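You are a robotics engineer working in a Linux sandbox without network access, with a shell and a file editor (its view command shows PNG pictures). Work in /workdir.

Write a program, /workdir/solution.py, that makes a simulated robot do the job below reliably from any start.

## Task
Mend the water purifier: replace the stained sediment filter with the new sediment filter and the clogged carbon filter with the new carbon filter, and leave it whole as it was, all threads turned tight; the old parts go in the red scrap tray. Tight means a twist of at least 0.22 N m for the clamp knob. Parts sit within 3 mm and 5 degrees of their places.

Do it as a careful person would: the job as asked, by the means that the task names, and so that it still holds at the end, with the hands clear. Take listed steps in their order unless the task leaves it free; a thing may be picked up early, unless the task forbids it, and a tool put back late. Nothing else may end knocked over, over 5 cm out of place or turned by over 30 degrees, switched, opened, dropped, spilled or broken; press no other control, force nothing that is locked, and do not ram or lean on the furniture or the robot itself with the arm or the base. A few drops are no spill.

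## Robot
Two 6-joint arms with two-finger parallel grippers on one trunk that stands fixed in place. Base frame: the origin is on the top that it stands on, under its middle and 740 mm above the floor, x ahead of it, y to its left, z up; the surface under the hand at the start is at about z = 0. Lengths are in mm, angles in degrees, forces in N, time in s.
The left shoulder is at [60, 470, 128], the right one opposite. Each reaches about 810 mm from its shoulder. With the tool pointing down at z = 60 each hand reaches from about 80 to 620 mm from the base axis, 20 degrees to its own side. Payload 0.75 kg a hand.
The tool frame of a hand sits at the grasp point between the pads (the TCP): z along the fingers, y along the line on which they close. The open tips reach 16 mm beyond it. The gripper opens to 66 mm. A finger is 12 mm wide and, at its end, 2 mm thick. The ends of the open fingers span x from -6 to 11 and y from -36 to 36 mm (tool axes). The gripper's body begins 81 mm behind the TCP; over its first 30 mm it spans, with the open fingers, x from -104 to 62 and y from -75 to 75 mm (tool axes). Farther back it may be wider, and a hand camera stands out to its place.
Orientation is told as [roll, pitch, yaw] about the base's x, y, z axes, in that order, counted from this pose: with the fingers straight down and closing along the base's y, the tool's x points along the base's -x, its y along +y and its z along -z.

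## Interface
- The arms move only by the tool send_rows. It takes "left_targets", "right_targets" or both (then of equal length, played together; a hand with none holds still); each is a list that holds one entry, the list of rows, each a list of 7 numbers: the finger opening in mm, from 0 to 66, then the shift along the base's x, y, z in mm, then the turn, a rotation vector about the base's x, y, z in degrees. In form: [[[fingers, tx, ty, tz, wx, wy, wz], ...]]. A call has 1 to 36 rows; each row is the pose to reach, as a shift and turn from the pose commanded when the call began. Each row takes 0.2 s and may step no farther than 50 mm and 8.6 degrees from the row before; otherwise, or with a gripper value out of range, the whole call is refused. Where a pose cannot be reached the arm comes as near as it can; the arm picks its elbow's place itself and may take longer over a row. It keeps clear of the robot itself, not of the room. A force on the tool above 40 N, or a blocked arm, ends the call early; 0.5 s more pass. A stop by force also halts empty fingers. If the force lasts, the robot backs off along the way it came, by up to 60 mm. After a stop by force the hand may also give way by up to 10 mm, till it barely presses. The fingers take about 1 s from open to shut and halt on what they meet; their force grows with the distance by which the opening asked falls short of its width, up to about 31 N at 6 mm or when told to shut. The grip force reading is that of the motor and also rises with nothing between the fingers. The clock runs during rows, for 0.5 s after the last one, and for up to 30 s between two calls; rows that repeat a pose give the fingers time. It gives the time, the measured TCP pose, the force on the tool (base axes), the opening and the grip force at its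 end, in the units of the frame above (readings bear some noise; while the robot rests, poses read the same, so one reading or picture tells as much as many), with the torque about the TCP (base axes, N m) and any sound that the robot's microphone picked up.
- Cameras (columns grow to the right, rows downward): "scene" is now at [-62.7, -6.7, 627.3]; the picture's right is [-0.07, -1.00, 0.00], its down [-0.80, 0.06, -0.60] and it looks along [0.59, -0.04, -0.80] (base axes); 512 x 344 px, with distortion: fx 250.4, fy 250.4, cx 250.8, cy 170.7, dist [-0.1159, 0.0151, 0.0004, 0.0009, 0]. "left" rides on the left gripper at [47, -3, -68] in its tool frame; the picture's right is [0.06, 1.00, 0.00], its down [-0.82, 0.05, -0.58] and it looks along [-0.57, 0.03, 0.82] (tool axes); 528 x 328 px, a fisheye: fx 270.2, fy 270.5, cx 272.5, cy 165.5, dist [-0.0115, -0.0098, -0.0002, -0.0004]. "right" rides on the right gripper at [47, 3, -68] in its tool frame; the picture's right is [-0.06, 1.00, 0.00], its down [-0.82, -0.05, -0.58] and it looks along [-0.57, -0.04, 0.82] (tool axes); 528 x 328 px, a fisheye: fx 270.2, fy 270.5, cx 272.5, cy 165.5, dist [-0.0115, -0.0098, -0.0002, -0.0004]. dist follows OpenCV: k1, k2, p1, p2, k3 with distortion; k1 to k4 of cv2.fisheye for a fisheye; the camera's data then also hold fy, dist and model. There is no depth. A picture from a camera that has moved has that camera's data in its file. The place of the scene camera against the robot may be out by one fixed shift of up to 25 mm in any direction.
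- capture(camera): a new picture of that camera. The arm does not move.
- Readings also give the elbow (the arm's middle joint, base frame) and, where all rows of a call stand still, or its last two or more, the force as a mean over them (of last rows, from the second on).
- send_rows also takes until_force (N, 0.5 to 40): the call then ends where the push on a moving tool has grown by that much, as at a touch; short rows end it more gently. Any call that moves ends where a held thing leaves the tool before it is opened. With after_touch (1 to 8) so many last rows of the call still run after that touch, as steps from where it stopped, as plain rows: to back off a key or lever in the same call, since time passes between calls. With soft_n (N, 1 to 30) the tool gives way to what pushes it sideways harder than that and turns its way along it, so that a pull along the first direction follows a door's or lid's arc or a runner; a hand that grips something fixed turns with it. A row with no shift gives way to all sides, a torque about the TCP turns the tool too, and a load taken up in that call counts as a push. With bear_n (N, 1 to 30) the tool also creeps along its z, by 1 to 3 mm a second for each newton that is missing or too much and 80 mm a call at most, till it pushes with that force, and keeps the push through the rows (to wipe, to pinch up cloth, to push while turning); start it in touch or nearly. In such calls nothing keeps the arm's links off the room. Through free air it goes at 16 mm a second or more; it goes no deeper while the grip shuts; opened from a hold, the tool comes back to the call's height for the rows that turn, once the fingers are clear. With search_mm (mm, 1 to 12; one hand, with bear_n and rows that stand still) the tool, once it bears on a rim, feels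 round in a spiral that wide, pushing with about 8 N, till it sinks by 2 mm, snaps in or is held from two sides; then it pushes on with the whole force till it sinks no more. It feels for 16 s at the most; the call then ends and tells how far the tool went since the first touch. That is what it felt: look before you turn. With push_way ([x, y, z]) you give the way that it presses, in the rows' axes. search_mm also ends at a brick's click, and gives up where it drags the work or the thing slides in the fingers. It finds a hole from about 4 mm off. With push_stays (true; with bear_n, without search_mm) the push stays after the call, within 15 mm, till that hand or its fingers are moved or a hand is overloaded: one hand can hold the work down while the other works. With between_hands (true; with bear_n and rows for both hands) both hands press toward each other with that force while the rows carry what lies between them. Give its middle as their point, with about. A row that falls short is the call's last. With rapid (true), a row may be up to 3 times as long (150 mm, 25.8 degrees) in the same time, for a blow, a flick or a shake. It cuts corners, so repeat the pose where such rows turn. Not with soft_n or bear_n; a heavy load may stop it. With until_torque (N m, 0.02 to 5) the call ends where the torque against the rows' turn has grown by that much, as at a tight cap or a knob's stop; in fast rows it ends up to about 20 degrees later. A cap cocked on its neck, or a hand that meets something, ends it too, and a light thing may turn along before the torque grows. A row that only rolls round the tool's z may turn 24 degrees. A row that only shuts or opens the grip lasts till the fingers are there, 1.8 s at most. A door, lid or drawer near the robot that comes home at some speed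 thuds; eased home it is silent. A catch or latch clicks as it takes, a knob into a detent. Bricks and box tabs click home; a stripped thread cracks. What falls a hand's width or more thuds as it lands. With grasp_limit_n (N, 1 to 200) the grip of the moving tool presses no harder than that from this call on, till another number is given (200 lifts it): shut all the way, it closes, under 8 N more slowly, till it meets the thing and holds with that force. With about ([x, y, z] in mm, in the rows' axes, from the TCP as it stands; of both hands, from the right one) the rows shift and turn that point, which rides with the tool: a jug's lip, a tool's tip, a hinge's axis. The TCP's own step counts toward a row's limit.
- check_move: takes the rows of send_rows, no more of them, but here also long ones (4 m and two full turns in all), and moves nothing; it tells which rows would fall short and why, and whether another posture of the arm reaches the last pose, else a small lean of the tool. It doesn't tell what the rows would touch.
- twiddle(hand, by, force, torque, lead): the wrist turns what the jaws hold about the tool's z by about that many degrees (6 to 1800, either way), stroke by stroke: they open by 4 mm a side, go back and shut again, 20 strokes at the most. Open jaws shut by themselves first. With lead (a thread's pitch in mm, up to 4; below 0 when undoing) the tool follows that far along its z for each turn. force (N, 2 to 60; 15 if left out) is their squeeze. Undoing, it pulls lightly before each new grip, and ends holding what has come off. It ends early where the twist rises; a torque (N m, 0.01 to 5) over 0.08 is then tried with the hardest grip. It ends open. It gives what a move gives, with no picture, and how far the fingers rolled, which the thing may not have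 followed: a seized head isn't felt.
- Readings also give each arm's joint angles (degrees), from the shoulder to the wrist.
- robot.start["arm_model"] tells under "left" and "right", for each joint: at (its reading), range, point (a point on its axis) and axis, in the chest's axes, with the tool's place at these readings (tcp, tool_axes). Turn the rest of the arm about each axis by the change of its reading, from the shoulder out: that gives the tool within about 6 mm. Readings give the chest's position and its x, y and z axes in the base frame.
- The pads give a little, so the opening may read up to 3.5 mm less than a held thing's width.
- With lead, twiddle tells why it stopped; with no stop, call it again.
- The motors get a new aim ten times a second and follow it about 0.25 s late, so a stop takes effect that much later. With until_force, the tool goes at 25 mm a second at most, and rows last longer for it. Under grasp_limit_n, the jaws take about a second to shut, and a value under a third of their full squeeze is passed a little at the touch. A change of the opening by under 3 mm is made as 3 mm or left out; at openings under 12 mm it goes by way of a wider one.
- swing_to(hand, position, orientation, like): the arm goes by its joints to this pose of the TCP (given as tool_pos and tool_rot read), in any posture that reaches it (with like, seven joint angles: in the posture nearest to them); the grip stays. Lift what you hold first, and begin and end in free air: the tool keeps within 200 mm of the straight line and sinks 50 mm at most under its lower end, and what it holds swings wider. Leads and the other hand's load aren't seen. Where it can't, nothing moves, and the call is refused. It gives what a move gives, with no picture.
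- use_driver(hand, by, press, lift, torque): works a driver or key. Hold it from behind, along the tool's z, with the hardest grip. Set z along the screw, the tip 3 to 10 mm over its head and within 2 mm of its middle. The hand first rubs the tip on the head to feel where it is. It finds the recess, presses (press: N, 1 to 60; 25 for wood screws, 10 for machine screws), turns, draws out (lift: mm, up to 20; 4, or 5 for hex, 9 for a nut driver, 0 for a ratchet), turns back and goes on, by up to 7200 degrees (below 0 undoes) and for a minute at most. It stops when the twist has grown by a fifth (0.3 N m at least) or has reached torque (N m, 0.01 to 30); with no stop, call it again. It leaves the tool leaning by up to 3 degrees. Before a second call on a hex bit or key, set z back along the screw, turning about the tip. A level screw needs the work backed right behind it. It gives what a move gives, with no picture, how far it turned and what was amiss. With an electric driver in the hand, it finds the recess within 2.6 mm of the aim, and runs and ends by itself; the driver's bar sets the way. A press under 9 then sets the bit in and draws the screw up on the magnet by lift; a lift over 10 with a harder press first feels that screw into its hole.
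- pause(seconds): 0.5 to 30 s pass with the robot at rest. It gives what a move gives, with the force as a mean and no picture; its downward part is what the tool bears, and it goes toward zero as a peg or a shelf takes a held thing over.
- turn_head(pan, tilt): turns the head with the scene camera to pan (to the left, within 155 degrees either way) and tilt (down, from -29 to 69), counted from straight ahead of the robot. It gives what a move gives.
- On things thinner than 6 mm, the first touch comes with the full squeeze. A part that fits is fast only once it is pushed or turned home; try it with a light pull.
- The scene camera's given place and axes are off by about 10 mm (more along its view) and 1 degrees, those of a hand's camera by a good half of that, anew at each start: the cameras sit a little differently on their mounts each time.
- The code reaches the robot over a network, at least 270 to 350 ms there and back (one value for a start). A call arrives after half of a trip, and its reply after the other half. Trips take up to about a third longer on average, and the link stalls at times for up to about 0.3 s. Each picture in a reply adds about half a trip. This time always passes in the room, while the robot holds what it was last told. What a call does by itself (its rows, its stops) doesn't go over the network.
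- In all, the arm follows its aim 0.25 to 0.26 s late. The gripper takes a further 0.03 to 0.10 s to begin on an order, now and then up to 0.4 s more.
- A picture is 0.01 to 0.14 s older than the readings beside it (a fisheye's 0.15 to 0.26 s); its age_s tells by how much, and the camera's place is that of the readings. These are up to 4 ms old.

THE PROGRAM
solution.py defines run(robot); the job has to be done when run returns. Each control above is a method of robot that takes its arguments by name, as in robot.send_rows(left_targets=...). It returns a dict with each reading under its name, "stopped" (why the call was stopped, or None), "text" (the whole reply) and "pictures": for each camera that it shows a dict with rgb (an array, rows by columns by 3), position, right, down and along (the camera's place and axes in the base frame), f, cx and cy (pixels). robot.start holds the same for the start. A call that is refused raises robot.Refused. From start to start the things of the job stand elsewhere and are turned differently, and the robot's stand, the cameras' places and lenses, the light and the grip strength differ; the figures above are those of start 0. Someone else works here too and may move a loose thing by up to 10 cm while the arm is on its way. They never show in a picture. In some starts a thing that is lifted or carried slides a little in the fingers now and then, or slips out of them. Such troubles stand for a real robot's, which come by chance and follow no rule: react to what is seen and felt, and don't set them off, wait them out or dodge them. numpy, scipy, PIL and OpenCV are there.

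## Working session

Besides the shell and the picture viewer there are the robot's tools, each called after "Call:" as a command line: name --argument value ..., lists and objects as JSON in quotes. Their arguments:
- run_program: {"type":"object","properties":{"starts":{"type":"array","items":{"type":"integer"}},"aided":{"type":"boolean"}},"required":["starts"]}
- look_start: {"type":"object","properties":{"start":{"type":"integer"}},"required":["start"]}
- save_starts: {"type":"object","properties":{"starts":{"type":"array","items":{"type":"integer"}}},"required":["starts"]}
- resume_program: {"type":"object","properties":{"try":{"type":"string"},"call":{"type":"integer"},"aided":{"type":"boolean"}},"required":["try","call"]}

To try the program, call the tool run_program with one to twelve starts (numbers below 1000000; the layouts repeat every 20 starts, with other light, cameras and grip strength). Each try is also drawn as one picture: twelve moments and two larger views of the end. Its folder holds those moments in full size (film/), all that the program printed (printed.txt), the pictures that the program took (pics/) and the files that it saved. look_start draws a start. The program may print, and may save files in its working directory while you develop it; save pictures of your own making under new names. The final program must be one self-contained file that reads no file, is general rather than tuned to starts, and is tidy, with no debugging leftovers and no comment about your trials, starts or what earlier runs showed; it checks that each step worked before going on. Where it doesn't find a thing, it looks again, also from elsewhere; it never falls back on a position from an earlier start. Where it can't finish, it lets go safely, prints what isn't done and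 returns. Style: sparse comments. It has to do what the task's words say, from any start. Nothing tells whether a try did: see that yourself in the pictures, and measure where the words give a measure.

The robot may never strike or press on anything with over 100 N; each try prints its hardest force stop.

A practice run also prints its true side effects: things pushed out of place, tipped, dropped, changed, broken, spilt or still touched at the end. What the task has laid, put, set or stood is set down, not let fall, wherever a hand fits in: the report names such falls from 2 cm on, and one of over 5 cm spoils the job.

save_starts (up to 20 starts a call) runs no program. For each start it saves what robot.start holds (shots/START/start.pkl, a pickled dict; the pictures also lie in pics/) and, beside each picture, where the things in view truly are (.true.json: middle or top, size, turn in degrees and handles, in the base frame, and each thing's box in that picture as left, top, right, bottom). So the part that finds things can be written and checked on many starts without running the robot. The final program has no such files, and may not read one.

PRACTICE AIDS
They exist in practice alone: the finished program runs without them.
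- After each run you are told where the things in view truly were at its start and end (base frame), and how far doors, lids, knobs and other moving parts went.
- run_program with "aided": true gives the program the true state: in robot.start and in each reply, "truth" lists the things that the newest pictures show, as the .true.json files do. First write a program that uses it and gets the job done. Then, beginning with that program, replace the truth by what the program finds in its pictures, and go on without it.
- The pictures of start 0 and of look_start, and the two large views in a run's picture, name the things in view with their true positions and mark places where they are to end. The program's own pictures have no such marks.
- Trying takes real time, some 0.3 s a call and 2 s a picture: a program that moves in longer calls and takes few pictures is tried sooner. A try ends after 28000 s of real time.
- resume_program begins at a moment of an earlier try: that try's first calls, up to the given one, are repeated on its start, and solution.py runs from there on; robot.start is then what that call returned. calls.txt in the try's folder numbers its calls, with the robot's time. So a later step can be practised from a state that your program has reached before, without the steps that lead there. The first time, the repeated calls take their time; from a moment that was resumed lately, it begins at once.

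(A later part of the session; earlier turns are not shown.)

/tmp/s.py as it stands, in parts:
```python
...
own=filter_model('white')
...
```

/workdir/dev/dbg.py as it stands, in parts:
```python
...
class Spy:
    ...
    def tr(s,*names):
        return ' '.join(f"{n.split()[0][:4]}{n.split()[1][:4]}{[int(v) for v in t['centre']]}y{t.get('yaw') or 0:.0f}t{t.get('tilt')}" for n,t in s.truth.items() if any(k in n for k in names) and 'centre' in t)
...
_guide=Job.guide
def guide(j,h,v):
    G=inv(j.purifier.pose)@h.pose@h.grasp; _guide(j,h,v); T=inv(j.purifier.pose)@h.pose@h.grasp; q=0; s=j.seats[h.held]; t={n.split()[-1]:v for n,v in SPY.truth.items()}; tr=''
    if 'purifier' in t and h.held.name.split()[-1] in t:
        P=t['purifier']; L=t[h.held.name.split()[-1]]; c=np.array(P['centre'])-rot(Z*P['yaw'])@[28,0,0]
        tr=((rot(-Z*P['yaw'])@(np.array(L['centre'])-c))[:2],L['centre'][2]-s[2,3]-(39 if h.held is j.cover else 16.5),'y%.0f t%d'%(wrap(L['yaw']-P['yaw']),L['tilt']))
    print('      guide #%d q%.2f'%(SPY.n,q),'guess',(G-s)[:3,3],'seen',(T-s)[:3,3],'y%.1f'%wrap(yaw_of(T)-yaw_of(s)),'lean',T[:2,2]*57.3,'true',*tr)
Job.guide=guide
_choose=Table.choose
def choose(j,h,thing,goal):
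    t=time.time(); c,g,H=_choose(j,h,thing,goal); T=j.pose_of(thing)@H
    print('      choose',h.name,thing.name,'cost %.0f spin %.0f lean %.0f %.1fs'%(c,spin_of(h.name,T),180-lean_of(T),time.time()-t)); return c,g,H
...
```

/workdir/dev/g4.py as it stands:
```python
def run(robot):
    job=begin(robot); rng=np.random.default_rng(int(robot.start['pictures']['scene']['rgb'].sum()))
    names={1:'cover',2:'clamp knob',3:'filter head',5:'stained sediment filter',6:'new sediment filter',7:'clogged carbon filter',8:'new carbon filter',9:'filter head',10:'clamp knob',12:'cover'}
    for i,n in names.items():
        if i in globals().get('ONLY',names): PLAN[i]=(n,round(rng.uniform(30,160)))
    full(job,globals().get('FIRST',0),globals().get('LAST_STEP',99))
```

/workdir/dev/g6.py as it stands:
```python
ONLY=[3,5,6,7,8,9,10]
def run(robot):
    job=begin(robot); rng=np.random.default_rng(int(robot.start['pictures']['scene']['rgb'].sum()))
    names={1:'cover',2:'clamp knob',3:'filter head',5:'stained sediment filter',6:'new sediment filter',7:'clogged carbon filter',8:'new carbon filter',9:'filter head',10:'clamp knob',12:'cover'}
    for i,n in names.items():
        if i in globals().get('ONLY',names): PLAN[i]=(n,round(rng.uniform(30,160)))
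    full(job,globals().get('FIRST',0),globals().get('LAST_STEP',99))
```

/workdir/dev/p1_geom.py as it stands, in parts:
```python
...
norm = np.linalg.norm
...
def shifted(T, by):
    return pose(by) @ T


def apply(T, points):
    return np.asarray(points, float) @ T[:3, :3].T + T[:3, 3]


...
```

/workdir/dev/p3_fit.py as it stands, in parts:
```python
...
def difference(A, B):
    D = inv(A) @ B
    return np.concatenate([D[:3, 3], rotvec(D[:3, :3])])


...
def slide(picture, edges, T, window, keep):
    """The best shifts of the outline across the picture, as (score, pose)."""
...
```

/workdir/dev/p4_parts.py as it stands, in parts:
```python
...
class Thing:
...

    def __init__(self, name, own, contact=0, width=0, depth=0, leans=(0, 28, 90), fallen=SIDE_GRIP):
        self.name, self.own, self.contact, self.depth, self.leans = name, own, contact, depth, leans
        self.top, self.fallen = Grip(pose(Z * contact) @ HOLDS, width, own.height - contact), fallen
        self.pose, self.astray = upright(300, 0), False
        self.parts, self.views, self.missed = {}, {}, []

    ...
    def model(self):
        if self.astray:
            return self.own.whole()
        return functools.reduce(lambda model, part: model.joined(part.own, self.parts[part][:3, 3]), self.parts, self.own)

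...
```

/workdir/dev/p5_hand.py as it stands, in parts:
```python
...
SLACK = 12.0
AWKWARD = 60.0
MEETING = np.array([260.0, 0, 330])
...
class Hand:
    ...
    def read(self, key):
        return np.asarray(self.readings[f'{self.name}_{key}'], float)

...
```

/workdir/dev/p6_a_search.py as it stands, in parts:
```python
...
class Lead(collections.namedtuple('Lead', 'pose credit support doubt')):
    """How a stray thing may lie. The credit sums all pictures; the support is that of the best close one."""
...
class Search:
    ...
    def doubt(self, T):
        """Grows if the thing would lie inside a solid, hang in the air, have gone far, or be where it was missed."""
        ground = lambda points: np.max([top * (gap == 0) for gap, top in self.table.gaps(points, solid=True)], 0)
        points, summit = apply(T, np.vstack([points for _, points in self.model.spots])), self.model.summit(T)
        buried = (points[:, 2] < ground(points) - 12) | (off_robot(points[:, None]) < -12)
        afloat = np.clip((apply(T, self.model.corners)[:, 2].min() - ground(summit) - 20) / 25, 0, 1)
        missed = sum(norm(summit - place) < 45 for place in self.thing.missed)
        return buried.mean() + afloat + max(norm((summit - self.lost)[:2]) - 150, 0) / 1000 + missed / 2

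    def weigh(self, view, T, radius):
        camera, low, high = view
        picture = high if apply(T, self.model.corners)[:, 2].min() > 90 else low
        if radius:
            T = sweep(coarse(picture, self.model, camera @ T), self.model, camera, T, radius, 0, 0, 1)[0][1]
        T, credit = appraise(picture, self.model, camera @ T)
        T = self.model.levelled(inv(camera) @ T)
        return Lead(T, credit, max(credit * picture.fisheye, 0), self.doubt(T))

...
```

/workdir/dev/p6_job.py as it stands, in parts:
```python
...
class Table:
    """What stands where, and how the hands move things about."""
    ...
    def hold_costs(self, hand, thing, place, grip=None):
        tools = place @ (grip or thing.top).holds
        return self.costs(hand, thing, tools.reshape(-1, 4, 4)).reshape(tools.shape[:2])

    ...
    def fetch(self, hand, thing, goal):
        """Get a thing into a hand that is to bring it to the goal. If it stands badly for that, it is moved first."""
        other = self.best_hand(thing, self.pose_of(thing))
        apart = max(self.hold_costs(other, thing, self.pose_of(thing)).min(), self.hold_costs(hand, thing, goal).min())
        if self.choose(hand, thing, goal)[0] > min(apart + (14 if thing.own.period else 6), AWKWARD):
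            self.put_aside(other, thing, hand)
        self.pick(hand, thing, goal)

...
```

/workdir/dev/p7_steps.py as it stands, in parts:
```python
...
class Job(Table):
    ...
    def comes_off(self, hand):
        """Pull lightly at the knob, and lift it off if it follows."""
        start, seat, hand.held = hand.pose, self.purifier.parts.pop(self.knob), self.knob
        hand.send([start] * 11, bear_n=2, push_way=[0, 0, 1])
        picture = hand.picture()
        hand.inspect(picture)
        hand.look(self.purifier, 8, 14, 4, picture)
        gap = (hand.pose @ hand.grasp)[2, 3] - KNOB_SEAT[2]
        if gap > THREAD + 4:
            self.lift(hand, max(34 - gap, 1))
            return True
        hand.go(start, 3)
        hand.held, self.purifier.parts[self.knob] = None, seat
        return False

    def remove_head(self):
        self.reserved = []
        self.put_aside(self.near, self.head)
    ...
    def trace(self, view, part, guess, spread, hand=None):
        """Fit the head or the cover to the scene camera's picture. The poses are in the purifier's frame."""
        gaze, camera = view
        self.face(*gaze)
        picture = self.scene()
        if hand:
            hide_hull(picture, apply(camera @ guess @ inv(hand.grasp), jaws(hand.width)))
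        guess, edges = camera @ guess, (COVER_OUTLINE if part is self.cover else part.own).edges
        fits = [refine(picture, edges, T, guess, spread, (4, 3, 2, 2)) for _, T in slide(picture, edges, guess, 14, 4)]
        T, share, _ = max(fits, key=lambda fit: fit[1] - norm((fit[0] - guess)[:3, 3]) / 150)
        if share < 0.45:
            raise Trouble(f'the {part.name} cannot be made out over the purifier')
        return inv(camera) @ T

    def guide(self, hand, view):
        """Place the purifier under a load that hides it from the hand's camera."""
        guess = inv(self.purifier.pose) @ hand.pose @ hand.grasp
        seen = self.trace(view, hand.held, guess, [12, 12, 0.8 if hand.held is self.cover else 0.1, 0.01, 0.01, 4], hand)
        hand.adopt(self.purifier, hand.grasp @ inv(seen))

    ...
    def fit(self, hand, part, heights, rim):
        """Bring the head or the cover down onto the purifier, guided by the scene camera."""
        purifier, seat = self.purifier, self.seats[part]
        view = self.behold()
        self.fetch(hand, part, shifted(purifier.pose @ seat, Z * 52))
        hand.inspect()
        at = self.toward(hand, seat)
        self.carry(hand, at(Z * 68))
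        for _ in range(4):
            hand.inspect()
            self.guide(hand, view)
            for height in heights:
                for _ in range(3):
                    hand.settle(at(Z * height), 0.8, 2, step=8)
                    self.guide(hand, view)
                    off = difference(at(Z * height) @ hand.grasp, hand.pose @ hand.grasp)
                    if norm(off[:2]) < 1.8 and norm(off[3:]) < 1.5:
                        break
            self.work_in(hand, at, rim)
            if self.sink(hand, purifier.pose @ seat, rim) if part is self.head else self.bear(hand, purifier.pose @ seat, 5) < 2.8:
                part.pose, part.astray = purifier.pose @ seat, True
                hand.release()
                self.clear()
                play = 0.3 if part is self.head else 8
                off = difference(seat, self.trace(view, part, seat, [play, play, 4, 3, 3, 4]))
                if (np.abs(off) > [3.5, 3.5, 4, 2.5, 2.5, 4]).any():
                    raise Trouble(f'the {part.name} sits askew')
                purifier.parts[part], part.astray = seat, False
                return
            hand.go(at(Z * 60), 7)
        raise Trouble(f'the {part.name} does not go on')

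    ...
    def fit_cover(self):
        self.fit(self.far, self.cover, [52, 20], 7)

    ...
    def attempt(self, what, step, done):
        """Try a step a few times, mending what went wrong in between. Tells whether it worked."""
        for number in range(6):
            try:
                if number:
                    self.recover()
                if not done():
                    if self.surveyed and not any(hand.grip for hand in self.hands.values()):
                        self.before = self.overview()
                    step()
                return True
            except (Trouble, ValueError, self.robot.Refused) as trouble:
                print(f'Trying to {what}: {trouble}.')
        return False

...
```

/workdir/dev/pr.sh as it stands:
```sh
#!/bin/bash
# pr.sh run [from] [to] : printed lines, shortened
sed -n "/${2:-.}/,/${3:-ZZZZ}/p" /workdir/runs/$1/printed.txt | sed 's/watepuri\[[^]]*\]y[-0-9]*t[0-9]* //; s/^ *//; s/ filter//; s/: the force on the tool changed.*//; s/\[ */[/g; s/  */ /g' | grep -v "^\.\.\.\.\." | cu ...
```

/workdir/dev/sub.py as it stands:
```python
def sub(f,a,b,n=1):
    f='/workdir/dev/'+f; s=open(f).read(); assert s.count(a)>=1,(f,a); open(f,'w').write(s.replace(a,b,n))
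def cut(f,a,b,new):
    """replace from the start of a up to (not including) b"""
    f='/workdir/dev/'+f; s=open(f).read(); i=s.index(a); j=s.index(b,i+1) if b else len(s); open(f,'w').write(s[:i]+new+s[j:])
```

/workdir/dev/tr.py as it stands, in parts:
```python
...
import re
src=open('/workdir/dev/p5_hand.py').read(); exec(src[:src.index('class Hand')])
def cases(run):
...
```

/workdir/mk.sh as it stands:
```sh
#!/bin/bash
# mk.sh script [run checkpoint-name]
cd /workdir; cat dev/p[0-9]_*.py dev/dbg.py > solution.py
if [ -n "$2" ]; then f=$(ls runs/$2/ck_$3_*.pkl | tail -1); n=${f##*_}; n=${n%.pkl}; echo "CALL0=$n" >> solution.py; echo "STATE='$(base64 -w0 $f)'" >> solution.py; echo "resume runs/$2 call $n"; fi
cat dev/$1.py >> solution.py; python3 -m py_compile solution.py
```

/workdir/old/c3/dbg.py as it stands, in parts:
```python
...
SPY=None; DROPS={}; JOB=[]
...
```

```bash
cd /workdir; cat > /tmp/e.py <<'E'
exec(open('/workdir/dev/sub.py').read())
sub('p7_steps.py',"slide(picture, edges, guess, 14, 4)]","slide(picture, edges, guess, max(spread[0] + 2, 8), 4)]")
sub('p7_steps.py',"def guide(self, hand, view):","def guide(self, hand, view, error=12):")
sub('p7_steps.py',"guess, [12, 12, 0.8 if","guess, [error, error, 0.8 if")
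sub('p7_steps.py',"""step=8)
                    self.guide(hand, view)""","""step=8)
                    self.guide(hand, view, 6)""")
sub('p7_steps.py',"""                play = 0.3 if part is self.head else 8
                off = difference(seat, self.trace(view, part, seat, [play, play, 4, 3, 3, 4]))
                if (np.abs(off) > [3.5, 3.5, 4, 2.5, 2.5, 4]).any():
""","""                play = 1 if part is self.head else 8
                off = difference(seat, self.trace(view, part, seat, [play, play, 4, 3, 3, 4]))
                if norm(off[:2]) > 4.5 or abs(off[2]) > 3 or norm(off[3:]) > 2.6:
""")
sub('p7_steps.py',"max(spread[0] + 2, 8)","max(spread[0], 6) + 2")
sub('p7_steps.py',"""        self.fit(self.far, self.cover, [52, 20], 7)""","""        goal = shifted(self.purifier.pose @ self.seats[self.cover], Z * 52)
        cost = lambda hand: min(self.choose(hand, self.cover, goal)[0], self.hold_costs(hand, self.cover, goal).min() + RELAY)
        self.fit(min(self.hands.values(), key=cost), self.cover, [52, 20], 7)""")
sub('p6_job.py',"(14 if thing.own.period else 6)","(RELAY if thing.own.period else 6)")
sub('p5_hand.py',"AWKWARD = 60.0","AWKWARD, RELAY = 60.0, 9.0")
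sub('p7_steps.py',"except (Trouble, ValueError, self.robot.Refused) as trouble:","except Exception as trouble:",2)
sub('p4_parts.py',"leans=(0, 28, 90)","leans=(0, 28, 58, 90)")
sub('p6_job.py',"        return False\n\n\n    # ---","        return False\n\n    # ---")
sub('dbg.py',"def guide(j,h,v):","def guide(j,h,v,*a):")
sub('dbg.py',"_guide(j,h,v);","_guide(j,h,v,*a);")
sub('dbg.py',"_choose=Table.choose","""_trace=Job.trace
def trace(j,view,part,guess,spread,hand=None):
    T=_trace(j,view,part,guess,spread,hand)
    if hand is None: print('      CHECK #%d'%SPY.n,part.name,difference(guess,T),SPY.tr(part.name))
    return T
Job.trace=trace
import traceback,builtins
def print(*a,**k):
    builtins.print(*a,**k)
    if a and isinstance(a[0],str) and a[0].startswith('Trying') and not isinstance(sys.exc_info()[1],Trouble): builtins.print('Error',traceback.format_exc()[-900:])
_choose=Table.choose""")
E
python3 /tmp/e.py; W=200 dev/pr.sh 069_start74 | tail -32 | cut -c1-200; cat dev/rehunt.py
```

```text
full(job,globals().get('FIRST',0),globals().get('LAST_STEP',99))
~~~~^^^^^^^^^^^^^^^^^^^^^^^^^^^^^^^^^^^^^^^^^^^^^^^^^^^^^^^^^^^^
File "solution.py", line 1982, in full
if not job.attempt(*s): print('GAVE UP',s[0]); break
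~~~~~~~~~~~^^^^
File "solution.py", line 1818, in attempt
self.recover()
~~~~~~~~~~~~^^
File "solution.py", line 1974, in recover
checkpoint(j,'trouble'); _recover(j); checkpoint(j,'recovered')
~~~~~~~~^^^
File "solution.py", line 1803, in recover
self.search(thing)
~~~~~~~~~~~^^^^^^^
File "solution.py", line 1914, in search
try: _search(j,th)
~~~~~~~^^^^^^
File "solution.py", line 1180, in search
T = search.way_up(leads[0].pose)
File "solution.py", line 1072, in way_up
return T if self.model.period else max(self.model.ends(T), key=credit)
~~~^^^^^^^^^^^^^^^^^^^^^^^^^^^^^^^^
File "solution.py", line 1071, in <lambda>
credit = lambda end: max(self.weigh(view, end, 25).credit for view in self.views[2:]) - 0.06 * end[2, 2]
~~~^^^^^^^^^^^^^^^^^^^^^^^^^^^^^^^^^^^^^^^^^^^^^^^^^^^^^^^^^^^^^
File "solution.py", line 1071, in <genexpr>
credit = lambda end: max(self.weigh(view, end, 25).credit for view in self.views[2:]) - 0.06 * end[2, 2]
~~~~~~~~~~^^^^^^^^^^^^^^^
File "solution.py", line 1033, in weigh
T = sweep(coarse(picture, self.model, camera @ T), self.model, camera, T, radius, 0, 0, 1)[0][1]
~~~~~~~~~~~~~~~~~~~~~~~~~~~~~~~~~~~~~~~~~~~~~~~~~~~~~~~~~~~~~~~~~~~~~~~~~~~~~~~~~~~~~~^^^
IndexError: list index out of range
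# replay the saved search views:  rehunt.py run ...
exec(open('/workdir/dev/off.py').read())
import re
def loadn(f):
    class U(pickle.Unpickler):
        def persistent_load(s,i): return unpic(*i[1:]) if isinstance(i,tuple) else None if i=='robot' else {} if i=='readings' else globals()[i[6:]]
    return U(open(f,'rb')).load()
for run in sys.argv[1:]:
    H=sorted((tuple(map(int,re.findall(r'hunt_(\d+)_(\d+)',f)[0])),f) for f in glob.glob(f'/workdir/runs/{run}/hunt_*_*.pkl'))
    C=sorted((int(f.split('_')[-1][:-4]),f) for f in glob.glob(f'/workdir/runs/{run}/ck_trouble_*.pkl')); P=open(f'/workdir/runs/{run}/printed.txt').read()
    for (n,k),f in H:
        d,T,c,cam,place,r,lift,lost,name=pickle.load(open(f,'rb')); p=unpic(d,T,c)
        if k==1:
            job=loadn([g for m,g in C if m<n][-1]); th=[t for t in job.seats if t.name==name][0]; th.missed=[]; th.astray=True; job.forget(th)
            S=Search(job,th); S.lost=lost; print(run,name,'truth',re.search(r'hunt #%d .*? (\S+\[[^\]]*\]y\S*)?$'%n,P,re.M)[1])
            if job.before is not None: p=unpic(d,T,np.packbits(Picture(d).clear)).changes(job.before)
        t=time.time(); S.add(p,cam,place,r,lift)
        print('   #%d %.0fs'%(n,time.time()-t),' | '.join('%.2f/%.2f/%.1f %s l%.0f'%(c,b,d,apply(T,th.own.middle).round(),lean_of(T)) for T,c,b,d in S.leads[:5]),flush=True)
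```

```bash
cd /workdir; cat > /tmp/e.py <<'E'
exec(open('/workdir/dev/sub.py').read())
sub('p6_a_search.py',"""        picture = high if apply(T, self""","""        if norm(apply(camera @ T, self.model.middle)) < self.model.radius + self.model.height / 2 + radius:
            return Lead(T, 0, 0, self.doubt(T))
        picture = high if apply(T, self""")
E
python3 /tmp/e.py; W=200 dev/pr.sh 069_start74 | grep -E "hunt|SEARCH|Trying|SLIP" | tail -18 | cut -c1-200; timeout 560 python3 dev/rehunt.py 069_start74 2>&1 | tail -20 | sed 's/\[ */[/g; s/\. */ /g;s/  */ /g' | cut -c1-200
```

```text
hunt #188 18s at [195. 65. 56.] 0.69/0.26/0.0 [251. 37. 76.] l3 | 0.70/0.25/0.0 [251. 37. 77.] l3 | 0.63/0.19/0.0 [251. 39. 77.] l4 staisedi[246, 39, 76]y-70t0
hunt #192 8s at [405. 29. 0.] 0.93/0.26/0.0 [251. 37. 76.] l3 | 0.93/0.25/0.0 [251. 37. 77.] l3 | 0.85/0.22/0.0 [253. 38. 74.] l3 staisedi[246, 39, 76]y-70t0
hunt #197 15s at [336. -48. 80.] 0.78/0.26/0.0 [251. 37. 76.] l3 | 0.78/0.25/0.0 [251. 37. 77.] l3 | 0.73/0.22/0.0 [253. 38. 74.] l3 staisedi[246, 39, 76]y-70t0
hunt #201 14s at [232. -39. 125.] 1.20/0.42/0.0 [235. 42. 78.] l1 | 1.20/0.42/0.0 [235. 42. 78.] l1 | 1.20/0.42/0.0 [235. 42. 78.] l1 staisedi[246, 39, 76]y-70t0
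SEARCH #201 123s stained sediment [235.3 41.8 78.2] lean 1 staisedi[246, 39, 76]y-70t0
SLIP 285 new sediment at [255.9 187.8 27. ] t=824 w 0.0
Trying to fit the new sediment: the new sediment filter slipped out of the fingers.
hunt #290 7s at [256. 188. 127.] 0.53/0.00/0.0 [223. 112. 52.] l11 | 0.53/0.00/0.0 [252. 121. 14.] l92 | 0.53/0.00/0.0 [247. 119. 23.] l94 newsedi[226, 117, 22]y97t90
hunt #290 10s at [256. 188. 127.] 1.09/0.00/0.0 [244. 117. 31.] l91 | 1.06/0.00/0.0 [252. 121. 15.] l94 | 1.06/0.00/0.0 [226. 113. 43.] l15 newsedi[226, 117, 22]y97t90
hunt #293 11s at [244. 117. 54.] 1.85/0.66/0.0 [232. 114. 22.] l89 | 1.82/0.63/0.0 [232. 114. 22.] l89 | 1.67/0.61/0.0 [232. 114. 22.] l90 newsedi[226, 117, 22]y97t90
SEARCH #293 36s new sediment [231.9 114.2 22.5] lean 91 newsedi[226, 117, 22]y97t90
SLIP 371 clogged carbon at [251.2 -184.9 54.8] t=1087 w 0.0
Trying to scrap the clogged carbon: the clogged carbon filter slipped out of the fingers.
hunt #376 10s at [251. -185. 155.] 0.43/0.00/0.0 [275. -44. 51.] l22 | 0.41/0.00/0.0 [277. -60. 47.] l3 | 0.40/0.00/0.0 [249. -104. 68.] l27 clogcarb[271, -87, 45]y-48t54
hunt #376 11s at [251. -185. 155.] 0.87/0.00/0.0 [275. -44. 51.] l22 | 0.87/0.00/0.0 [277. -44. 48.] l22 | 0.83/0.00/0.0 [277. -60. 47.] l3 clogcarb[271, -87, 45]y-48t54
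hunt #379 15s at [275. -44. 104.] 1.04/0.17/0.0 [255. -92. 27.] l1 | 0.95/0.12/0.0 [256. -91. 42.] l7 | 0.84/0.10/0.0 [254. -37. 50.] l23 clogcarb[271, -87, 45]y-48t54
hunt #383 13s at [255. -92. 77.] 1.27/0.23/0.0 [258. -104. 11.] l4 | 1.10/0.15/0.0 [255. -108. 49.] l10 | 0.94/0.23/0.0 [258. -104. 11.] l4 clogcarb[271, -87, 45]y-48t54
SEARCH #383 63s clogged carbon [250.7 -185.3 104.8] lean 1 clogcarb[271, -87, 45]y-48t54
 #115 7s 0 74/0 00/0 0 [186 158 22 ] l170 | 0 74/0 00/0 0 [183 158 21 ] l175 | 0 73/0 00/0 0 [186 159 20 ] l170 | 0 66/0 00/0 0 [183 157 18 ] l173 | -0 02/-0 00/0 0 [260 -44 137 ] l11
 #115 9s 1 49/0 00/0 0 [183 158 22 ] l175 | 1 49/0 00/0 0 [183 158 21 ] l175 | 1 48/0 00/0 0 [186 159 20 ] l170 | 1 48/0 00/0 0 [186 159 20 ] l170 | 0 25/0 00/0 2 [561 93 26 ] l4
 #118 4s 2 19/0 70/0 0 [182 160 16 ] l173 | 2 07/0 81/0 0 [183 160 12 ] l180 | 2 07/0 81/0 0 [183 160 12 ] l180 | 2 17/0 69/0 0 [182 160 17 ] l173 | 0 25/0 00/0 2 [536 68 26 ] l4
069_start74 stained sediment filter truth staisedi[246, 39, 76]y-70t0
 #181 15s 0 00/0 00/0 0 [195 -49 50 ] l0 | 0 00/0 00/0 0 [142 -45 56 ] l0 | 0 00/0 00/0 0 [142 -45 66 ] l0 | 0 00/0 00/0 0 [142 -45 59 ] l28 | 0 00/0 00/0 0 [142 -45 69 ] l28
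 #181 19s 0 29/0 00/0 0 [246 38 62 ] l28 | 0 26/0 00/0 0 [255 38 74 ] l0 | 0 25/0 00/0 0 [257 38 72 ] l0 | 0 17/0 00/0 0 [354 -48 46 ] l4 | 0 21/0 00/0 1 [239 -28 107 ] l22
 #184 15s 0 51/0 26/0 0 [251 37 76 ] l3 | 0 52/0 25/0 0 [251 37 77 ] l3 | 0 51/0 25/0 0 [251 37 77 ] l3 | 0 45/0 19/0 0 [251 39 77 ] l5 | 0 27/0 09/0 0 [336 -49 54 ] l2
 #188 14s 0 76/0 26/0 0 [251 37 76 ] l3 | 0 77/0 25/0 0 [251 37 77 ] l3 | 0 76/0 25/0 0 [251 37 77 ] l3 | 0 76/0 25/0 0 [249 37 80 ] l1 | 0 35/0 09/0 0 [336 -49 54 ] l2
 #192 10s 0 86/0 25/0 0 [251 37 77 ] l3 | 0 85/0 26/0 0 [251 37 76 ] l3 | 0 85/0 25/0 0 [249 37 80 ] l1 | 0 63/0 25/0 0 [251 37 77 ] l3 | 0 33/0 09/0 0 [336 -49 54 ] l2
 #197 16s 0 74/0 25/0 0 [249 37 80 ] l1 | 0 71/0 25/0 0 [251 37 77 ] l3 | 0 69/0 26/0 0 [251 37 76 ] l3 | 0 48/0 25/0 0 [251 37 77 ] l3 | 0 36/0 09/0 0 [336 -49 54 ] l2
 #201 19s 1 15/0 41/0 0 [235 42 78 ] l1 | 1 14/0 42/0 0 [235 42 78 ] l1 | 1 13/0 42/0 0 [235 42 78 ] l1 | 1 12/0 42/0 0 [235 42 78 ] l1 | 0 39/0 09/0 0 [336 -49 54 ] l2
069_start74 new sediment filter truth newsedi[226, 117, 22]y97t90
 #290 12s 0 53/0 00/0 0 [223 112 52 ] l11 | 0 53/0 00/0 0 [252 121 14 ] l92 | 0 53/0 00/0 0 [247 119 23 ] l94 | 0 52/0 00/0 0 [216 112 49 ] l33 | 0 51/0 00/0 0 [218 113 36 ] l8
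 #290 16s 1 09/0 00/0 0 [244 117 31 ] l91 | 1 06/0 00/0 0 [252 121 15 ] l94 | 1 06/0 00/0 0 [226 113 43 ] l15 | 1 06/0 00/0 0 [223 112 52 ] l11 | 1 06/0 00/0 0 [252 121 14 ] l92
 #293 13s 1 85/0 66/0 0 [232 114 22 ] l89 | 1 82/0 63/0 0 [232 114 22 ] l89 | 1 67/0 61/0 0 [232 114 22 ] l90 | 1 65/0 59/0 0 [232 114 22 ] l90 | 0 94/0 00/0 0 [216 112 49 ] l33
069_start74 clogged carbon filter truth clogcarb[271, -87, 45]y-48t54
 #376 11s 0 43/0 00/0 0 [275 -44 51 ] l22 | 0 41/0 00/0 0 [277 -60 47 ] l3 | 0 40/0 00/0 0 [249 -104 68 ] l27 | 0 43/0 00/0 0 [279 -60 38 ] l8 | 0 38/0 00/0 0 [257 -43 80 ] l22
 #376 13s 0 87/0 00/0 0 [275 -44 51 ] l22 | 0 87/0 00/0 0 [277 -44 48 ] l22 | 0 83/0 00/0 0 [277 -60 47 ] l3 | 0 84/0 00/0 0 [284 -61 32 ] l9 | 0 79/0 00/0 0 [254 -106 59 ] l27
 #379 11s 1 04/0 17/0 0 [255 -92 27 ] l1 | 0 95/0 12/0 0 [256 -91 42 ] l7 | 0 84/0 10/0 0 [254 -37 50 ] l23 | 0 91/0 00/0 0 [277 -44 48 ] l22 | 0 89/0 00/0 0 [275 -44 51 ] l22
 #383 14s 1 27/0 23/0 0 [258 -104 11 ] l4 | 1 10/0 15/0 0 [255 -108 49 ] l10 | 0 94/0 23/0 0 [258 -104 11 ] l4 | 0 95/0 15/0 0 [265 -95 67 ] l26 | 1 00/0 09/0 0 [314 -54 28 ] l22
```

```bash
cd /workdir; python3 - <<'E'
import cv2,numpy as np
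a=[cv2.imread(f'/workdir/runs/069_start74/hunt_{n}.png') for n in (376,379,383)]
a[0]=cv2.resize(a[0][60:224,160:424],(528,328),interpolation=cv2.INTER_CUBIC)
cv2.imwrite('/workdir/v/m.png',np.hstack(a))
E
```

```text
(no output)
```

View /workdir/v/m.png

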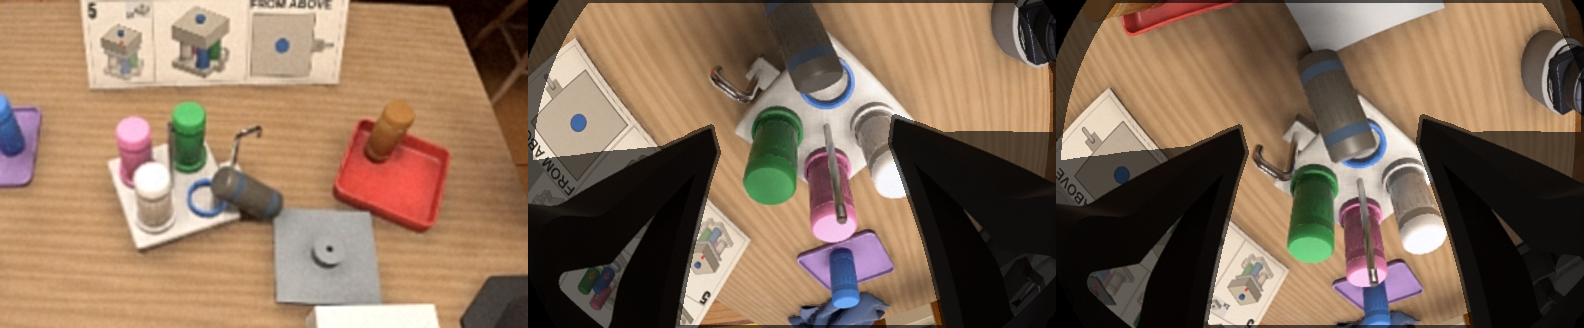

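```bash
cd /workdir; cat > /tmp/e.py <<'E'
exec(open('/workdir/dev/sub.py').read())
sub('p6_a_search.py',"""        afloat = np.clip((apply(T, self.model.corners)[:, 2].min() - ground(summit) - 20) / 25, 0, 1)
""","""        lowest = apply(T, self.model.corners)[:, 2].min()
        afloat = np.clip((max(lowest - ground(summit), 2 - lowest) - 20) / 25, 0, 1)
""")
sub('p6_a_search.py',"lie inside a solid, hang in the air,","lie inside a solid or the table, hang in the air,")
sub('rehunt.py',"th.missed=[];","th.missed=[]; th.leans=(0,28,58,90) if th.leans==(0,28,90) else th.leans;")
sub('rehunt.py',"    for (n,k),f in H:\n","    for (n,k),f in H:\n        if n<int(os.environ.get('FROM',0)): continue\n")
sub('rehunt.py',"import re","import re,os")
E
python3 /tmp/e.py; FROM=370 timeout 560 python3 dev/rehunt.py 069_start74 2>&1 | tail -20 | sed 's/\[ */[/g; s/\.\([] ]\)/\1/g;s/  */ /g' | cut -c1-200
```

```text
069_start74 clogged carbon filter truth clogcarb[271, -87, 45]y-48t54
 #376 16s 0.45/0.00/0.0 [277 -84 52] l64 | 0.43/0.00/0.0 [275 -44 51] l22 | 0.41/0.00/0.0 [277 -60 47] l3 | 0.40/0.00/0.0 [249 -104 68] l27 | 0.43/0.00/0.0 [279 -60 38] l8
 #376 22s 0.91/0.00/0.0 [278 -84 51] l65 | 0.87/0.00/0.0 [275 -44 51] l22 | 0.87/0.00/0.0 [277 -44 48] l22 | 0.83/0.00/0.0 [291 -91 39] l60 | 0.79/0.00/0.0 [254 -106 59] l27
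 #379 16s 0.99/0.08/0.0 [282 -63 43] l67 | 1.04/0.17/0.2 [255 -92 27] l1 | 0.84/0.10/0.0 [254 -37 50] l23 | 0.91/0.00/0.0 [277 -44 48] l22 | 0.84/0.06/0.0 [260 -40 65] l23
 #383 15s 1.51/0.41/0.0 [258 -82 45] l54 | 1.27/0.17/0.2 [255 -92 27] l1 | 1.07/0.08/0.0 [280 -74 55] l63 | 0.95/0.15/0.0 [265 -95 67] l26 | 1.00/0.00/0.0 [277 -44 48] l22
```

```bash
cd /workdir; (echo "ONLY=[]"; cat dev/g4.py) > dev/g6.py; ./mk.sh g6; mkdir -p old/c9; cp dev/p*.py old/c9/
```

```text
(no output)
```

Call:
run_program --starts '[76,79,80,81,82,83,84]' --aided true

```text
start 76: the program ran to its end; ended at 1803 s after 652 calls; force stops 0; side effects: none; picture: runs/074_start76/film.png
truly, at the start (base frame, mm): water purifier middle [344.0, 50.0, 83.0], turned -100.0 degrees; new sediment filter middle [325.0, 331.0, 54.0], turned 121.0 degrees; new carbon filter middle [328.0, 254.0, 54.0], turned -108.0 degrees; membrane filter middle [379.0, 33.0, 76.0], turned -100.0 degrees; purifier cover middle [349.0, 77.0, 164.0], turned -100.0 degrees; stained sediment filter middle [318.0, 121.0, 76.0], turned -100.0 degrees; clogged carbon filter middle [304.0, 47.0, 76.0], turned -100.0 degrees; scrap top [317.0, -307.0, 4.0], turned -104.0 degrees; purple spares tray middle [340.0, 288.0, 7.0], turned -108.0 degrees; purifier leaflet middle [569.0, -23.0, 133.0], turned -88.0 degrees; red scrap tray middle [317.0, -307.0, 15.0], turned -104.0 degrees
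truly, at the end (base frame, mm): water purifier middle [344.0, 50.0, 83.0], turned -100.0 degrees; new sediment filter middle [319.0, 121.0, 76.0], turned 112.0 degrees; new carbon filter middle [305.0, 46.0, 76.0], turned -135.0 degrees; purifier cover middle [349.0, 77.0, 164.0], turned -11.0 degrees; stained sediment filter middle [355.0, -291.0, 54.0], turned -160.0 degrees; clogged carbon filter middle [286.0, -330.0, 54.0], turned -146.0 degrees; scrap top [317.0, -307.0, 4.0], turned -104.0 degrees; red scrap tray middle [317.0, -307.0, 15.0], turned -104.0 degrees; purple spares tray middle [340.0, 288.0, 7.0], turned -108.0 degrees; blue shorts middle [461.0, 528.0, 34.0], its own corners (two of the hem, then the upper outer ends) [[471.0, 574.0, 1.0], [342.0, 565.0, 1.0], [343.0, 460.0, 6.0], [491.0, 435.0, 2.0]], the middle of its top edge [385.0, 508.0, 1.0], 18% lying open
.........................................................................................................................................................................................................................................................................................................................................................................................................................................................................................................................................................................................................................................................................................................................................................................................................................................................................................................................................................................................................................................................................................................................................................................................................................................................................................................................................................................................................................................................................................................................................................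..........................................................................................................................................................................................................................................................................................................................................................................................................................................................................................................................................................................................................................................................................................................................................................................................................................................................................................................................................................................................................................................

start 79: the program ran to its end; ended at 1076 s after 394 calls; force stops 0; side effects: none; picture: runs/074_start79/film.png
truly, at the start (base frame, mm): water purifier middle [333.0, -79.0, 83.0], turned -86.0 degrees; new sediment filter middle [309.0, 331.0, 54.0], turned -143.0 degrees; new carbon filter middle [340.0, 262.0, 54.0], turned -86.0 degrees; membrane filter middle [372.0, -86.0, 76.0], turned -86.0 degrees; mineral filter middle [366.0, -11.0, 76.0], turned -86.0 degrees; purifier cover middle [331.0, -51.0, 164.0], turned -86.0 degrees; stained sediment filter middle [290.0, -16.0, 76.0], turned -86.0 degrees; clogged carbon filter middle [296.0, -92.0, 76.0], turned -86.0 degrees; scrap top [340.0, -333.0, 4.0], turned -55.0 degrees; red scrap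 tray middle [340.0, -333.0, 15.0], turned -55.0 degrees; purifier leaflet middle [561.0, 42.0, 133.0], turned -94.0 degrees; purple spares tray middle [338.0, 298.0, 7.0], turned -86.0 degrees
truly, at the end (base frame, mm): water purifier middle [333.0, -79.0, 83.0], turned -86.0 degrees; new sediment filter middle [290.0, -17.0, 76.0], turned -156.0 degrees; new carbon filter middle [297.0, -92.0, 76.0], turned -112.0 degrees; purifier cover middle [331.0, -52.0, 164.0], turned -84.0 degrees; stained sediment filter middle [380.0, -340.0, 54.0], turned 156.0 degrees; clogged carbon filter middle [310.0, -326.0, 54.0], turned -160.0 degrees; scrap top [340.0, -333.0, 4.0], turned -55.0 degrees; red scrap tray middle [340.0, -333.0, 15.0], turned -55.0 degrees; purple spares tray middle [338.0, 298.0, 7.0], turned -86.0 degrees; blue shorts middle [461.0, 528.0, 34.0], its own corners (two of the hem, then the upper outer ends) [[471.0, 574.0, 1.0], [342.0, 565.0, 1.0], [343.0, 460.0, 6.0], [491.0, 435.0, 2.0]], the middle of its top edge [385.0, 508.0, 1.0], 18% lying open
........................................................................................................................................................................................................................................................................................................................................................................................................................................................................................................................................................................................................................................................................................................................................................................................................................................................................................................................................................................................................................................................................................................................................................................................................................................................................................................................................................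...........................................................................................................................................................................................................................................................................................................................................................................................................................................................................................................................................................................................................................................................................................................................................................................................................................................................................................................................................................................................................................................................................................................................................................................................................................................

start 80: the program ran to its end; ended at 1113 s after 404 calls; force stops 0; side effects: none; picture: runs/074_start80/film.png
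truly, at the start (base frame, mm): water purifier middle [245.0, -114.0, 83.0], turned -132.0 degrees; new sediment filter middle [299.0, 289.0, 54.0], turned -87.0 degrees; new carbon filter middle [302.0, 217.0, 54.0], turned -87.0 degrees; membrane filter middle [267.0, -147.0, 76.0], turned -132.0 degrees; mineral filter middle [318.0, -91.0, 76.0], turned -132.0 degrees; purifier cover middle [264.0, -94.0, 164.0], turned -132.0 degrees; stained sediment filter middle [261.0, -40.0, 76.0], turned -132.0 degrees; clogged carbon filter middle [210.0, -96.0, 76.0], turned -132.0 degrees; scrap top [302.0, -334.0, 4.0], turned -90.0 degrees; red scrap tray middle [302.0, -334.0, 15.0], turned -90.0 degrees; blue shorts middle [461.0, 478.0, 34.0], its own corners (two of the hem, then the upper outer ends) [[471.0, 524.0, 1.0], [342.0, 515.0, 1.0], [343.0, 410.0, 6.0], [491.0, 385.0, 2.0]], the middle of its top edge [385.0, 458.0, 1.0], 18% lying open; purifier leaflet middle [549.0, -86.0, 133.0], turned -90.0 degrees; purple spares tray middle [300.0, 253.0, 7.0], turned -87.0 degrees
truly, at the end (base frame, mm): water purifier middle [246.0, -114.0, 83.0], turned -132.0 degrees; new sediment filter middle [261.0, -40.0, 76.0], turned -127.0 degrees; new carbon filter middle [210.0, -97.0, 76.0], turned -91.0 degrees; membrane filter middle [267.0, -147.0, 76.0], turned -132.0 degrees; mineral filter middle [317.0, -90.0, 76.0], turned -129.0 degrees; filter head middle [264.0, -93.0, 135.0], turned -131.0 degrees; purifier cover middle [263.0, -93.0, 164.0], turned -131.0 degrees; clamp knob middle [264.0, -93.0, 162.0], turned 177.0 degrees; stained sediment filter middle [334.0, -311.0, 54.0], turned 165.0 degrees; clogged carbon filter middle [280.0, -366.0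, 54.0], turned 162.0 degrees; scrap top [302.0, -334.0, 4.0], turned -90.0 degrees; red scrap tray middle [302.0, -334.0, 15.0], turned -90.0 degrees; purple spares tray middle [300.0, 253.0, 7.0], turned -87.0 degrees; blue shorts middle [461.0, 478.0, 34.0], its own corners (two of the hem, then the upper outer ends) [[471.0, 524.0, 1.0], [342.0, 515.0, 1.0], [343.0, 410.0, 6.0], [491.0, 385.0, 2.0]], the middle of its top edge [385.0, 458.0, 1.0], 18% lying open
.........................................................................................................................................................................................................................................................................................................................................................................................................................................................................................................................................................................................................................................................................................................................................................................................................................................................................................................................................................................................................................................................................................................................................................................................................................................................................................................................................................................................................................................................................................................................................................................................................................................................................................................................................................................................................................................................................................................................................................................................................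..........................................................................................................................................................................................................................................................................................................................................................................................................................................................................................................................................................................................

start 81: the program ran to its end; ended at 997 s after 365 calls; force stops 0; side effects: none; picture: runs/074_start81/film.png
truly, at the start (base frame, mm): water purifier middle [259.0, -27.0, 83.0], turned -49.0 degrees; new sediment filter middle [346.0, 339.0, 54.0], turned -90.0 degrees; new carbon filter middle [346.0, 267.0, 54.0], turned -90.0 degrees; mineral filter middle [245.0, 48.0, 76.0], turned -49.0 degrees; purifier cover middle [241.0, -6.0, 164.0], turned -49.0 degrees; stained sediment filter middle [188.0, -2.0, 76.0], turned -49.0 degrees; clogged carbon filter middle [238.0, -59.0, 76.0], turned -49.0 degrees; scrap top [324.0, -295.0, 4.0], turned -111.0 degrees; red scrap tray middle [324.0, -295.0, 15.0], turned -111.0 degrees; purifier leaflet middle [545.0, -5.0, 133.0], turned -89.0 degrees; purple spares tray middle [346.0, 303.0, 7.0], turned -90.0 degrees
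truly, at the end (base frame, mm): water purifier middle [259.0, -26.0, 83.0], turned -49.0 degrees; new sediment filter middle [188.0, -3.0, 76.0], turned -39.0 degrees; new carbon filter middle [238.0, -60.0, 76.0], turned -114.0 degrees; membrane filter middle [295.0, -9.0, 76.0], turned -49.0 degrees; mineral filter middle [245.0, 48.0, 76.0], turned -49.0 degrees; purifier cover middle [242.0, -6.0, 164.0], turned -48.0 degrees; stained sediment filter middle [368.0, -283.0, 54.0], turned -21.0 degrees; clogged carbon filter middle [292.0, -314.0, 54.0], turned -58.0 degrees; scrap top [324.0, -295.0, 4.0], turned -111.0 degrees; red scrap tray middle [324.0, -295.0, 15.0], turned -111.0 degrees; purple spares tray middle [346.0, 303.0, 7.0], turned -90.0 degrees; blue shorts middle [461.0, 528.0, 34.0], its own corners (two of the hem, then the upper outer ends) [[471.0, 574.0, 1.0], [342.0, 565.0, 1.0], [343.0, 461.0, 6.0], [491.0, 435.0, 2.0]], the middle of its top edge [385.0, 508.0, 1.0], 18% lying open
.........................................................................................................................................................................................................................................................................................................................................................................................................................................................................................................................................................................................................................................................................................................................................................................................................................................................................................................................................................................................................................................................................................................................................................................................................................................................................................................................................................................................................................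..........................................................................................................................................................................................................................................................................................................................................................................................................................................................................................................................................................................................................................................................................................................................................................................................................................................................................................................................................................................................................................................................................................................................................................................

start 82: the program ran to its end; ended at 1301 s after 479 calls; force stops 0; side effects: none; picture: runs/074_start82/film.png
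truly, at the start (base frame, mm): water purifier middle [251.0, -89.0, 83.0], turned -39.0 degrees; new sediment filter middle [286.0, 212.0, 54.0], turned 13.0 degrees; new carbon filter middle [350.0, 154.0, 54.0], turned -57.0 degrees; membrane filter middle [283.0, -66.0, 76.0], turned -39.0 degrees; mineral filter middle [224.0, -18.0, 76.0], turned -39.0 degrees; purifier cover middle [229.0, -72.0, 164.0], turned -39.0 degrees; stained sediment filter middle [176.0, -77.0, 76.0], turned -39.0 degrees; clogged carbon filter middle [235.0, -125.0, 76.0], turned -39.0 degrees; scrap top [284.0, -423.0, 4.0], turned -52.0 degrees; blue shorts middle [461.0, 428.0, 34.0], its own corners (two of the hem, then the upper outer ends) [[471.0, 474.0, 1.0], [342.0, 465.0, 1.0], [343.0, 360.0, 6.0], [491.0, 335.0, 2.0]], the middle of its top edge [385.0, 408.0, 1.0], 18% lying open; red scrap tray middle [284.0, -423.0, 15.0], turned -52.0 degrees; purifier leaflet middle [562.0, -103.0, 133.0], turned -88.0 degrees; purple spares tray middle [330.0, 185.0, 7.0], turned -57.0 degrees
truly, at the end (base frame, mm): water purifier middle [251.0, -89.0, 83.0], turned -39.0 degrees; new sediment filter middle [175.0, -77.0, 76.0], turned -94.0 degrees; new carbon filter middle [235.0, -125.0, 76.0], turned -119.0 degrees; membrane filter middle [283.0, -66.0, 76.0], turned -39.0 degrees; mineral filter middle [224.0, -18.0, 76.0], turned -39.0 degrees; filter head middle [229.0, -72.0, 135.0], turned -39.0 degrees; purifier cover middle [228.0, -72.0, 164.0], turned -39.0 degrees; stained sediment filter middle [323.0, -436.0, 54.0], turned -36.0 degrees; clogged carbon filter middle [240.0, -421.0, 54.0], turned -73.0 degrees; scrap top [284.0, -423.0, 4.0], turned -52.0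 degrees; red scrap tray middle [284.0, -423.0, 15.0], turned -52.0 degrees; blue shorts middle [461.0, 428.0, 34.0], its own corners (two of the hem, then the upper outer ends) [[471.0, 474.0, 1.0], [342.0, 465.0, 1.0], [343.0, 360.0, 6.0], [491.0, 335.0, 2.0]], the middle of its top edge [385.0, 408.0, 1.0], 18% lying open; purple spares tray middle [329.0, 186.0, 7.0], turned -58.0 degrees
....................................................................................................................................................................................................................................................................................................................................................................................................................................................................................................................................................................................................................................................................................................................................................................................................................................................................................................................................................................................................................................................................................................................................................................................................................................................................................................................................................................................................................................................................................................................................................................................................................................................................................................................................................................................................................................................................................................................................................................................................................................................................................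...............................................................................................................................................................................................................................................................................................................................................................................................................................................................................................................

start 83: the program ran to its end; ended at 1122 s after 429 calls; force stops 0; side effects: none; picture: runs/074_start83/film.png
truly, at the start (base frame, mm): water purifier middle [336.0, 4.0, 83.0], turned -137.0 degrees; new sediment filter middle [381.0, 331.0, 54.0], turned -111.0 degrees; new carbon filter middle [374.0, 255.0, 54.0], turned -89.0 degrees; membrane filter middle [354.0, -31.0, 76.0], turned -137.0 degrees; purifier cover middle [356.0, 23.0, 164.0], turned -137.0 degrees; stained sediment filter middle [358.0, 76.0, 76.0], turned -137.0 degrees; clogged carbon filter middle [302.0, 24.0, 76.0], turned -137.0 degrees; scrap top [364.0, -238.0, 4.0], turned -112.0 degrees; purple spares tray middle [373.0, 291.0, 7.0], turned -89.0 degrees; red scrap tray middle [364.0, -238.0, 15.0], turned -112.0 degrees; purifier leaflet middle [600.0, 92.0, 133.0], turned -94.0 degrees
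truly, at the end (base frame, mm): water purifier middle [336.0, 4.0, 83.0], turned -137.0 degrees; new sediment filter middle [359.0, 76.0, 76.0], turned -147.0 degrees; new carbon filter middle [303.0, 25.0, 76.0], turned -125.0 degrees; membrane filter middle [354.0, -31.0, 76.0], turned -137.0 degrees; filter head middle [356.0, 22.0, 135.0], turned -137.0 degrees; purifier cover middle [356.0, 22.0, 164.0], turned -138.0 degrees; clamp knob middle [356.0, 23.0, 162.0], turned 111.0 degrees; stained sediment filter middle [405.0, -227.0, 54.0], turned -156.0 degrees; clogged carbon filter middle [330.0, -259.0, 54.0], turned 174.0 degrees; scrap top [365.0, -238.0, 4.0], turned -112.0 degrees; purple spares tray middle [373.0, 291.0, 7.0], turned -89.0 degrees; red scrap tray middle [365.0, -238.0, 15.0], turned -112.0 degrees; blue shorts middle [511.0, 528.0, 34.0], its own corners (two of the hem, then the upper outer ends) [[521.0, 574.0, 1.0], [392.0, 565.0, 1.0], [393.0, 460.0, 6.0], [541.0, 435.0, 2.0]], the middle of its top edge [435.0, 508.0, 1.0], 18% lying open
.........................................................................................................................................................................................................................................................................................................................................................................................................................................................................................................................................................................................................................................................................................................................................................................................................................................................................................................................................................................................................................................................................................................................................................................................................................................................................................................................................................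..........................................................................................................................................................................................................................................................................................................................................................................................................................................................................................................................................................................................................................................................................................................................................................................................................................................................................................................................................................................................................................................................................................................................................................................................................................................

start 84: the program ran to its end; ended at 1322 s after 491 calls; force stops 0; side effects: none; picture: runs/074_start84/film.png
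truly, at the start (base frame, mm): water purifier middle [289.0, 56.0, 83.0], turned -82.0 degrees; new sediment filter middle [285.0, 332.0, 54.0], turned -94.0 degrees; new carbon filter middle [281.0, 261.0, 54.0], turned -94.0 degrees; membrane filter middle [328.0, 52.0, 76.0], turned -82.0 degrees; mineral filter middle [318.0, 127.0, 76.0], turned -82.0 degrees; filter head middle [285.0, 84.0, 135.0], turned -82.0 degrees; purifier cover middle [285.0, 84.0, 164.0], turned -82.0 degrees; stained sediment filter middle [242.0, 116.0, 76.0], turned -82.0 degrees; clogged carbon filter middle [253.0, 41.0, 76.0], turned -82.0 degrees; scrap top [226.0, -266.0, 4.0], turned -82.0 degrees; purple spares tray middle [283.0, 296.0, 7.0], turned -94.0 degrees; blue shorts middle [411.0, 528.0, 34.0], its own corners (two of the hem, then the upper outer ends) [[421.0, 574.0, 1.0], [292.0, 565.0, 1.0], [293.0, 461.0, 6.0], [441.0, 435.0, 2.0]], the middle of its top edge [335.0, 508.0, 1.0], 18% lying open; red scrap tray middle [226.0, -266.0, 15.0], turned -82.0 degrees; purifier leaflet middle [504.0, -56.0, 133.0], turned -89.0 degrees
truly, at the end (base frame, mm): water purifier middle [289.0, 56.0, 83.0], turned -82.0 degrees; new sediment filter middle [242.0, 116.0, 76.0], turned -82.0 degrees; new carbon filter middle [253.0, 41.0, 76.0], turned -126.0 degrees; membrane filter middle [328.0, 51.0, 76.0], turned -81.0 degrees; mineral filter middle [318.0, 127.0, 76.0], turned -82.0 degrees; purifier cover middle [285.0, 84.0, 164.0], turned -82.0 degrees; stained sediment filter middle [257.0, -236.0, 54.0], turned -158.0 degrees; clogged carbon filter middle [208.0, -297.0, 54.0], turned -127.0 degrees; scrap top [226.0, -266.0, 4.0], turned -82.0 degrees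; purple spares tray middle [283.0, 296.0, 7.0], turned -94.0 degrees; red scrap tray middle [226.0, -266.0, 15.0], turned -82.0 degrees; blue shorts middle [411.0, 528.0, 34.0], its own corners (two of the hem, then the upper outer ends) [[421.0, 574.0, 1.0], [292.0, 565.0, 1.0], [293.0, 461.0, 6.0], [441.0, 435.0, 2.0]], the middle of its top edge [335.0, 508.0, 1.0], 18% lying open
............................................................................................................................................................................................................................................................................................................................................................................................................................................................................................................................................................................................................................................................................................................................................................................................................................................................................................................................................................................................................................................................................................................................................................................................................................................................................................................................................................................................................................................................................................................................................................................................................................................................................................................................................................................................................................................................................................................................................................................................................................................................................................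.......................................................................................................................................................................................................................................................................................................................................................................................................................................................................................................
```

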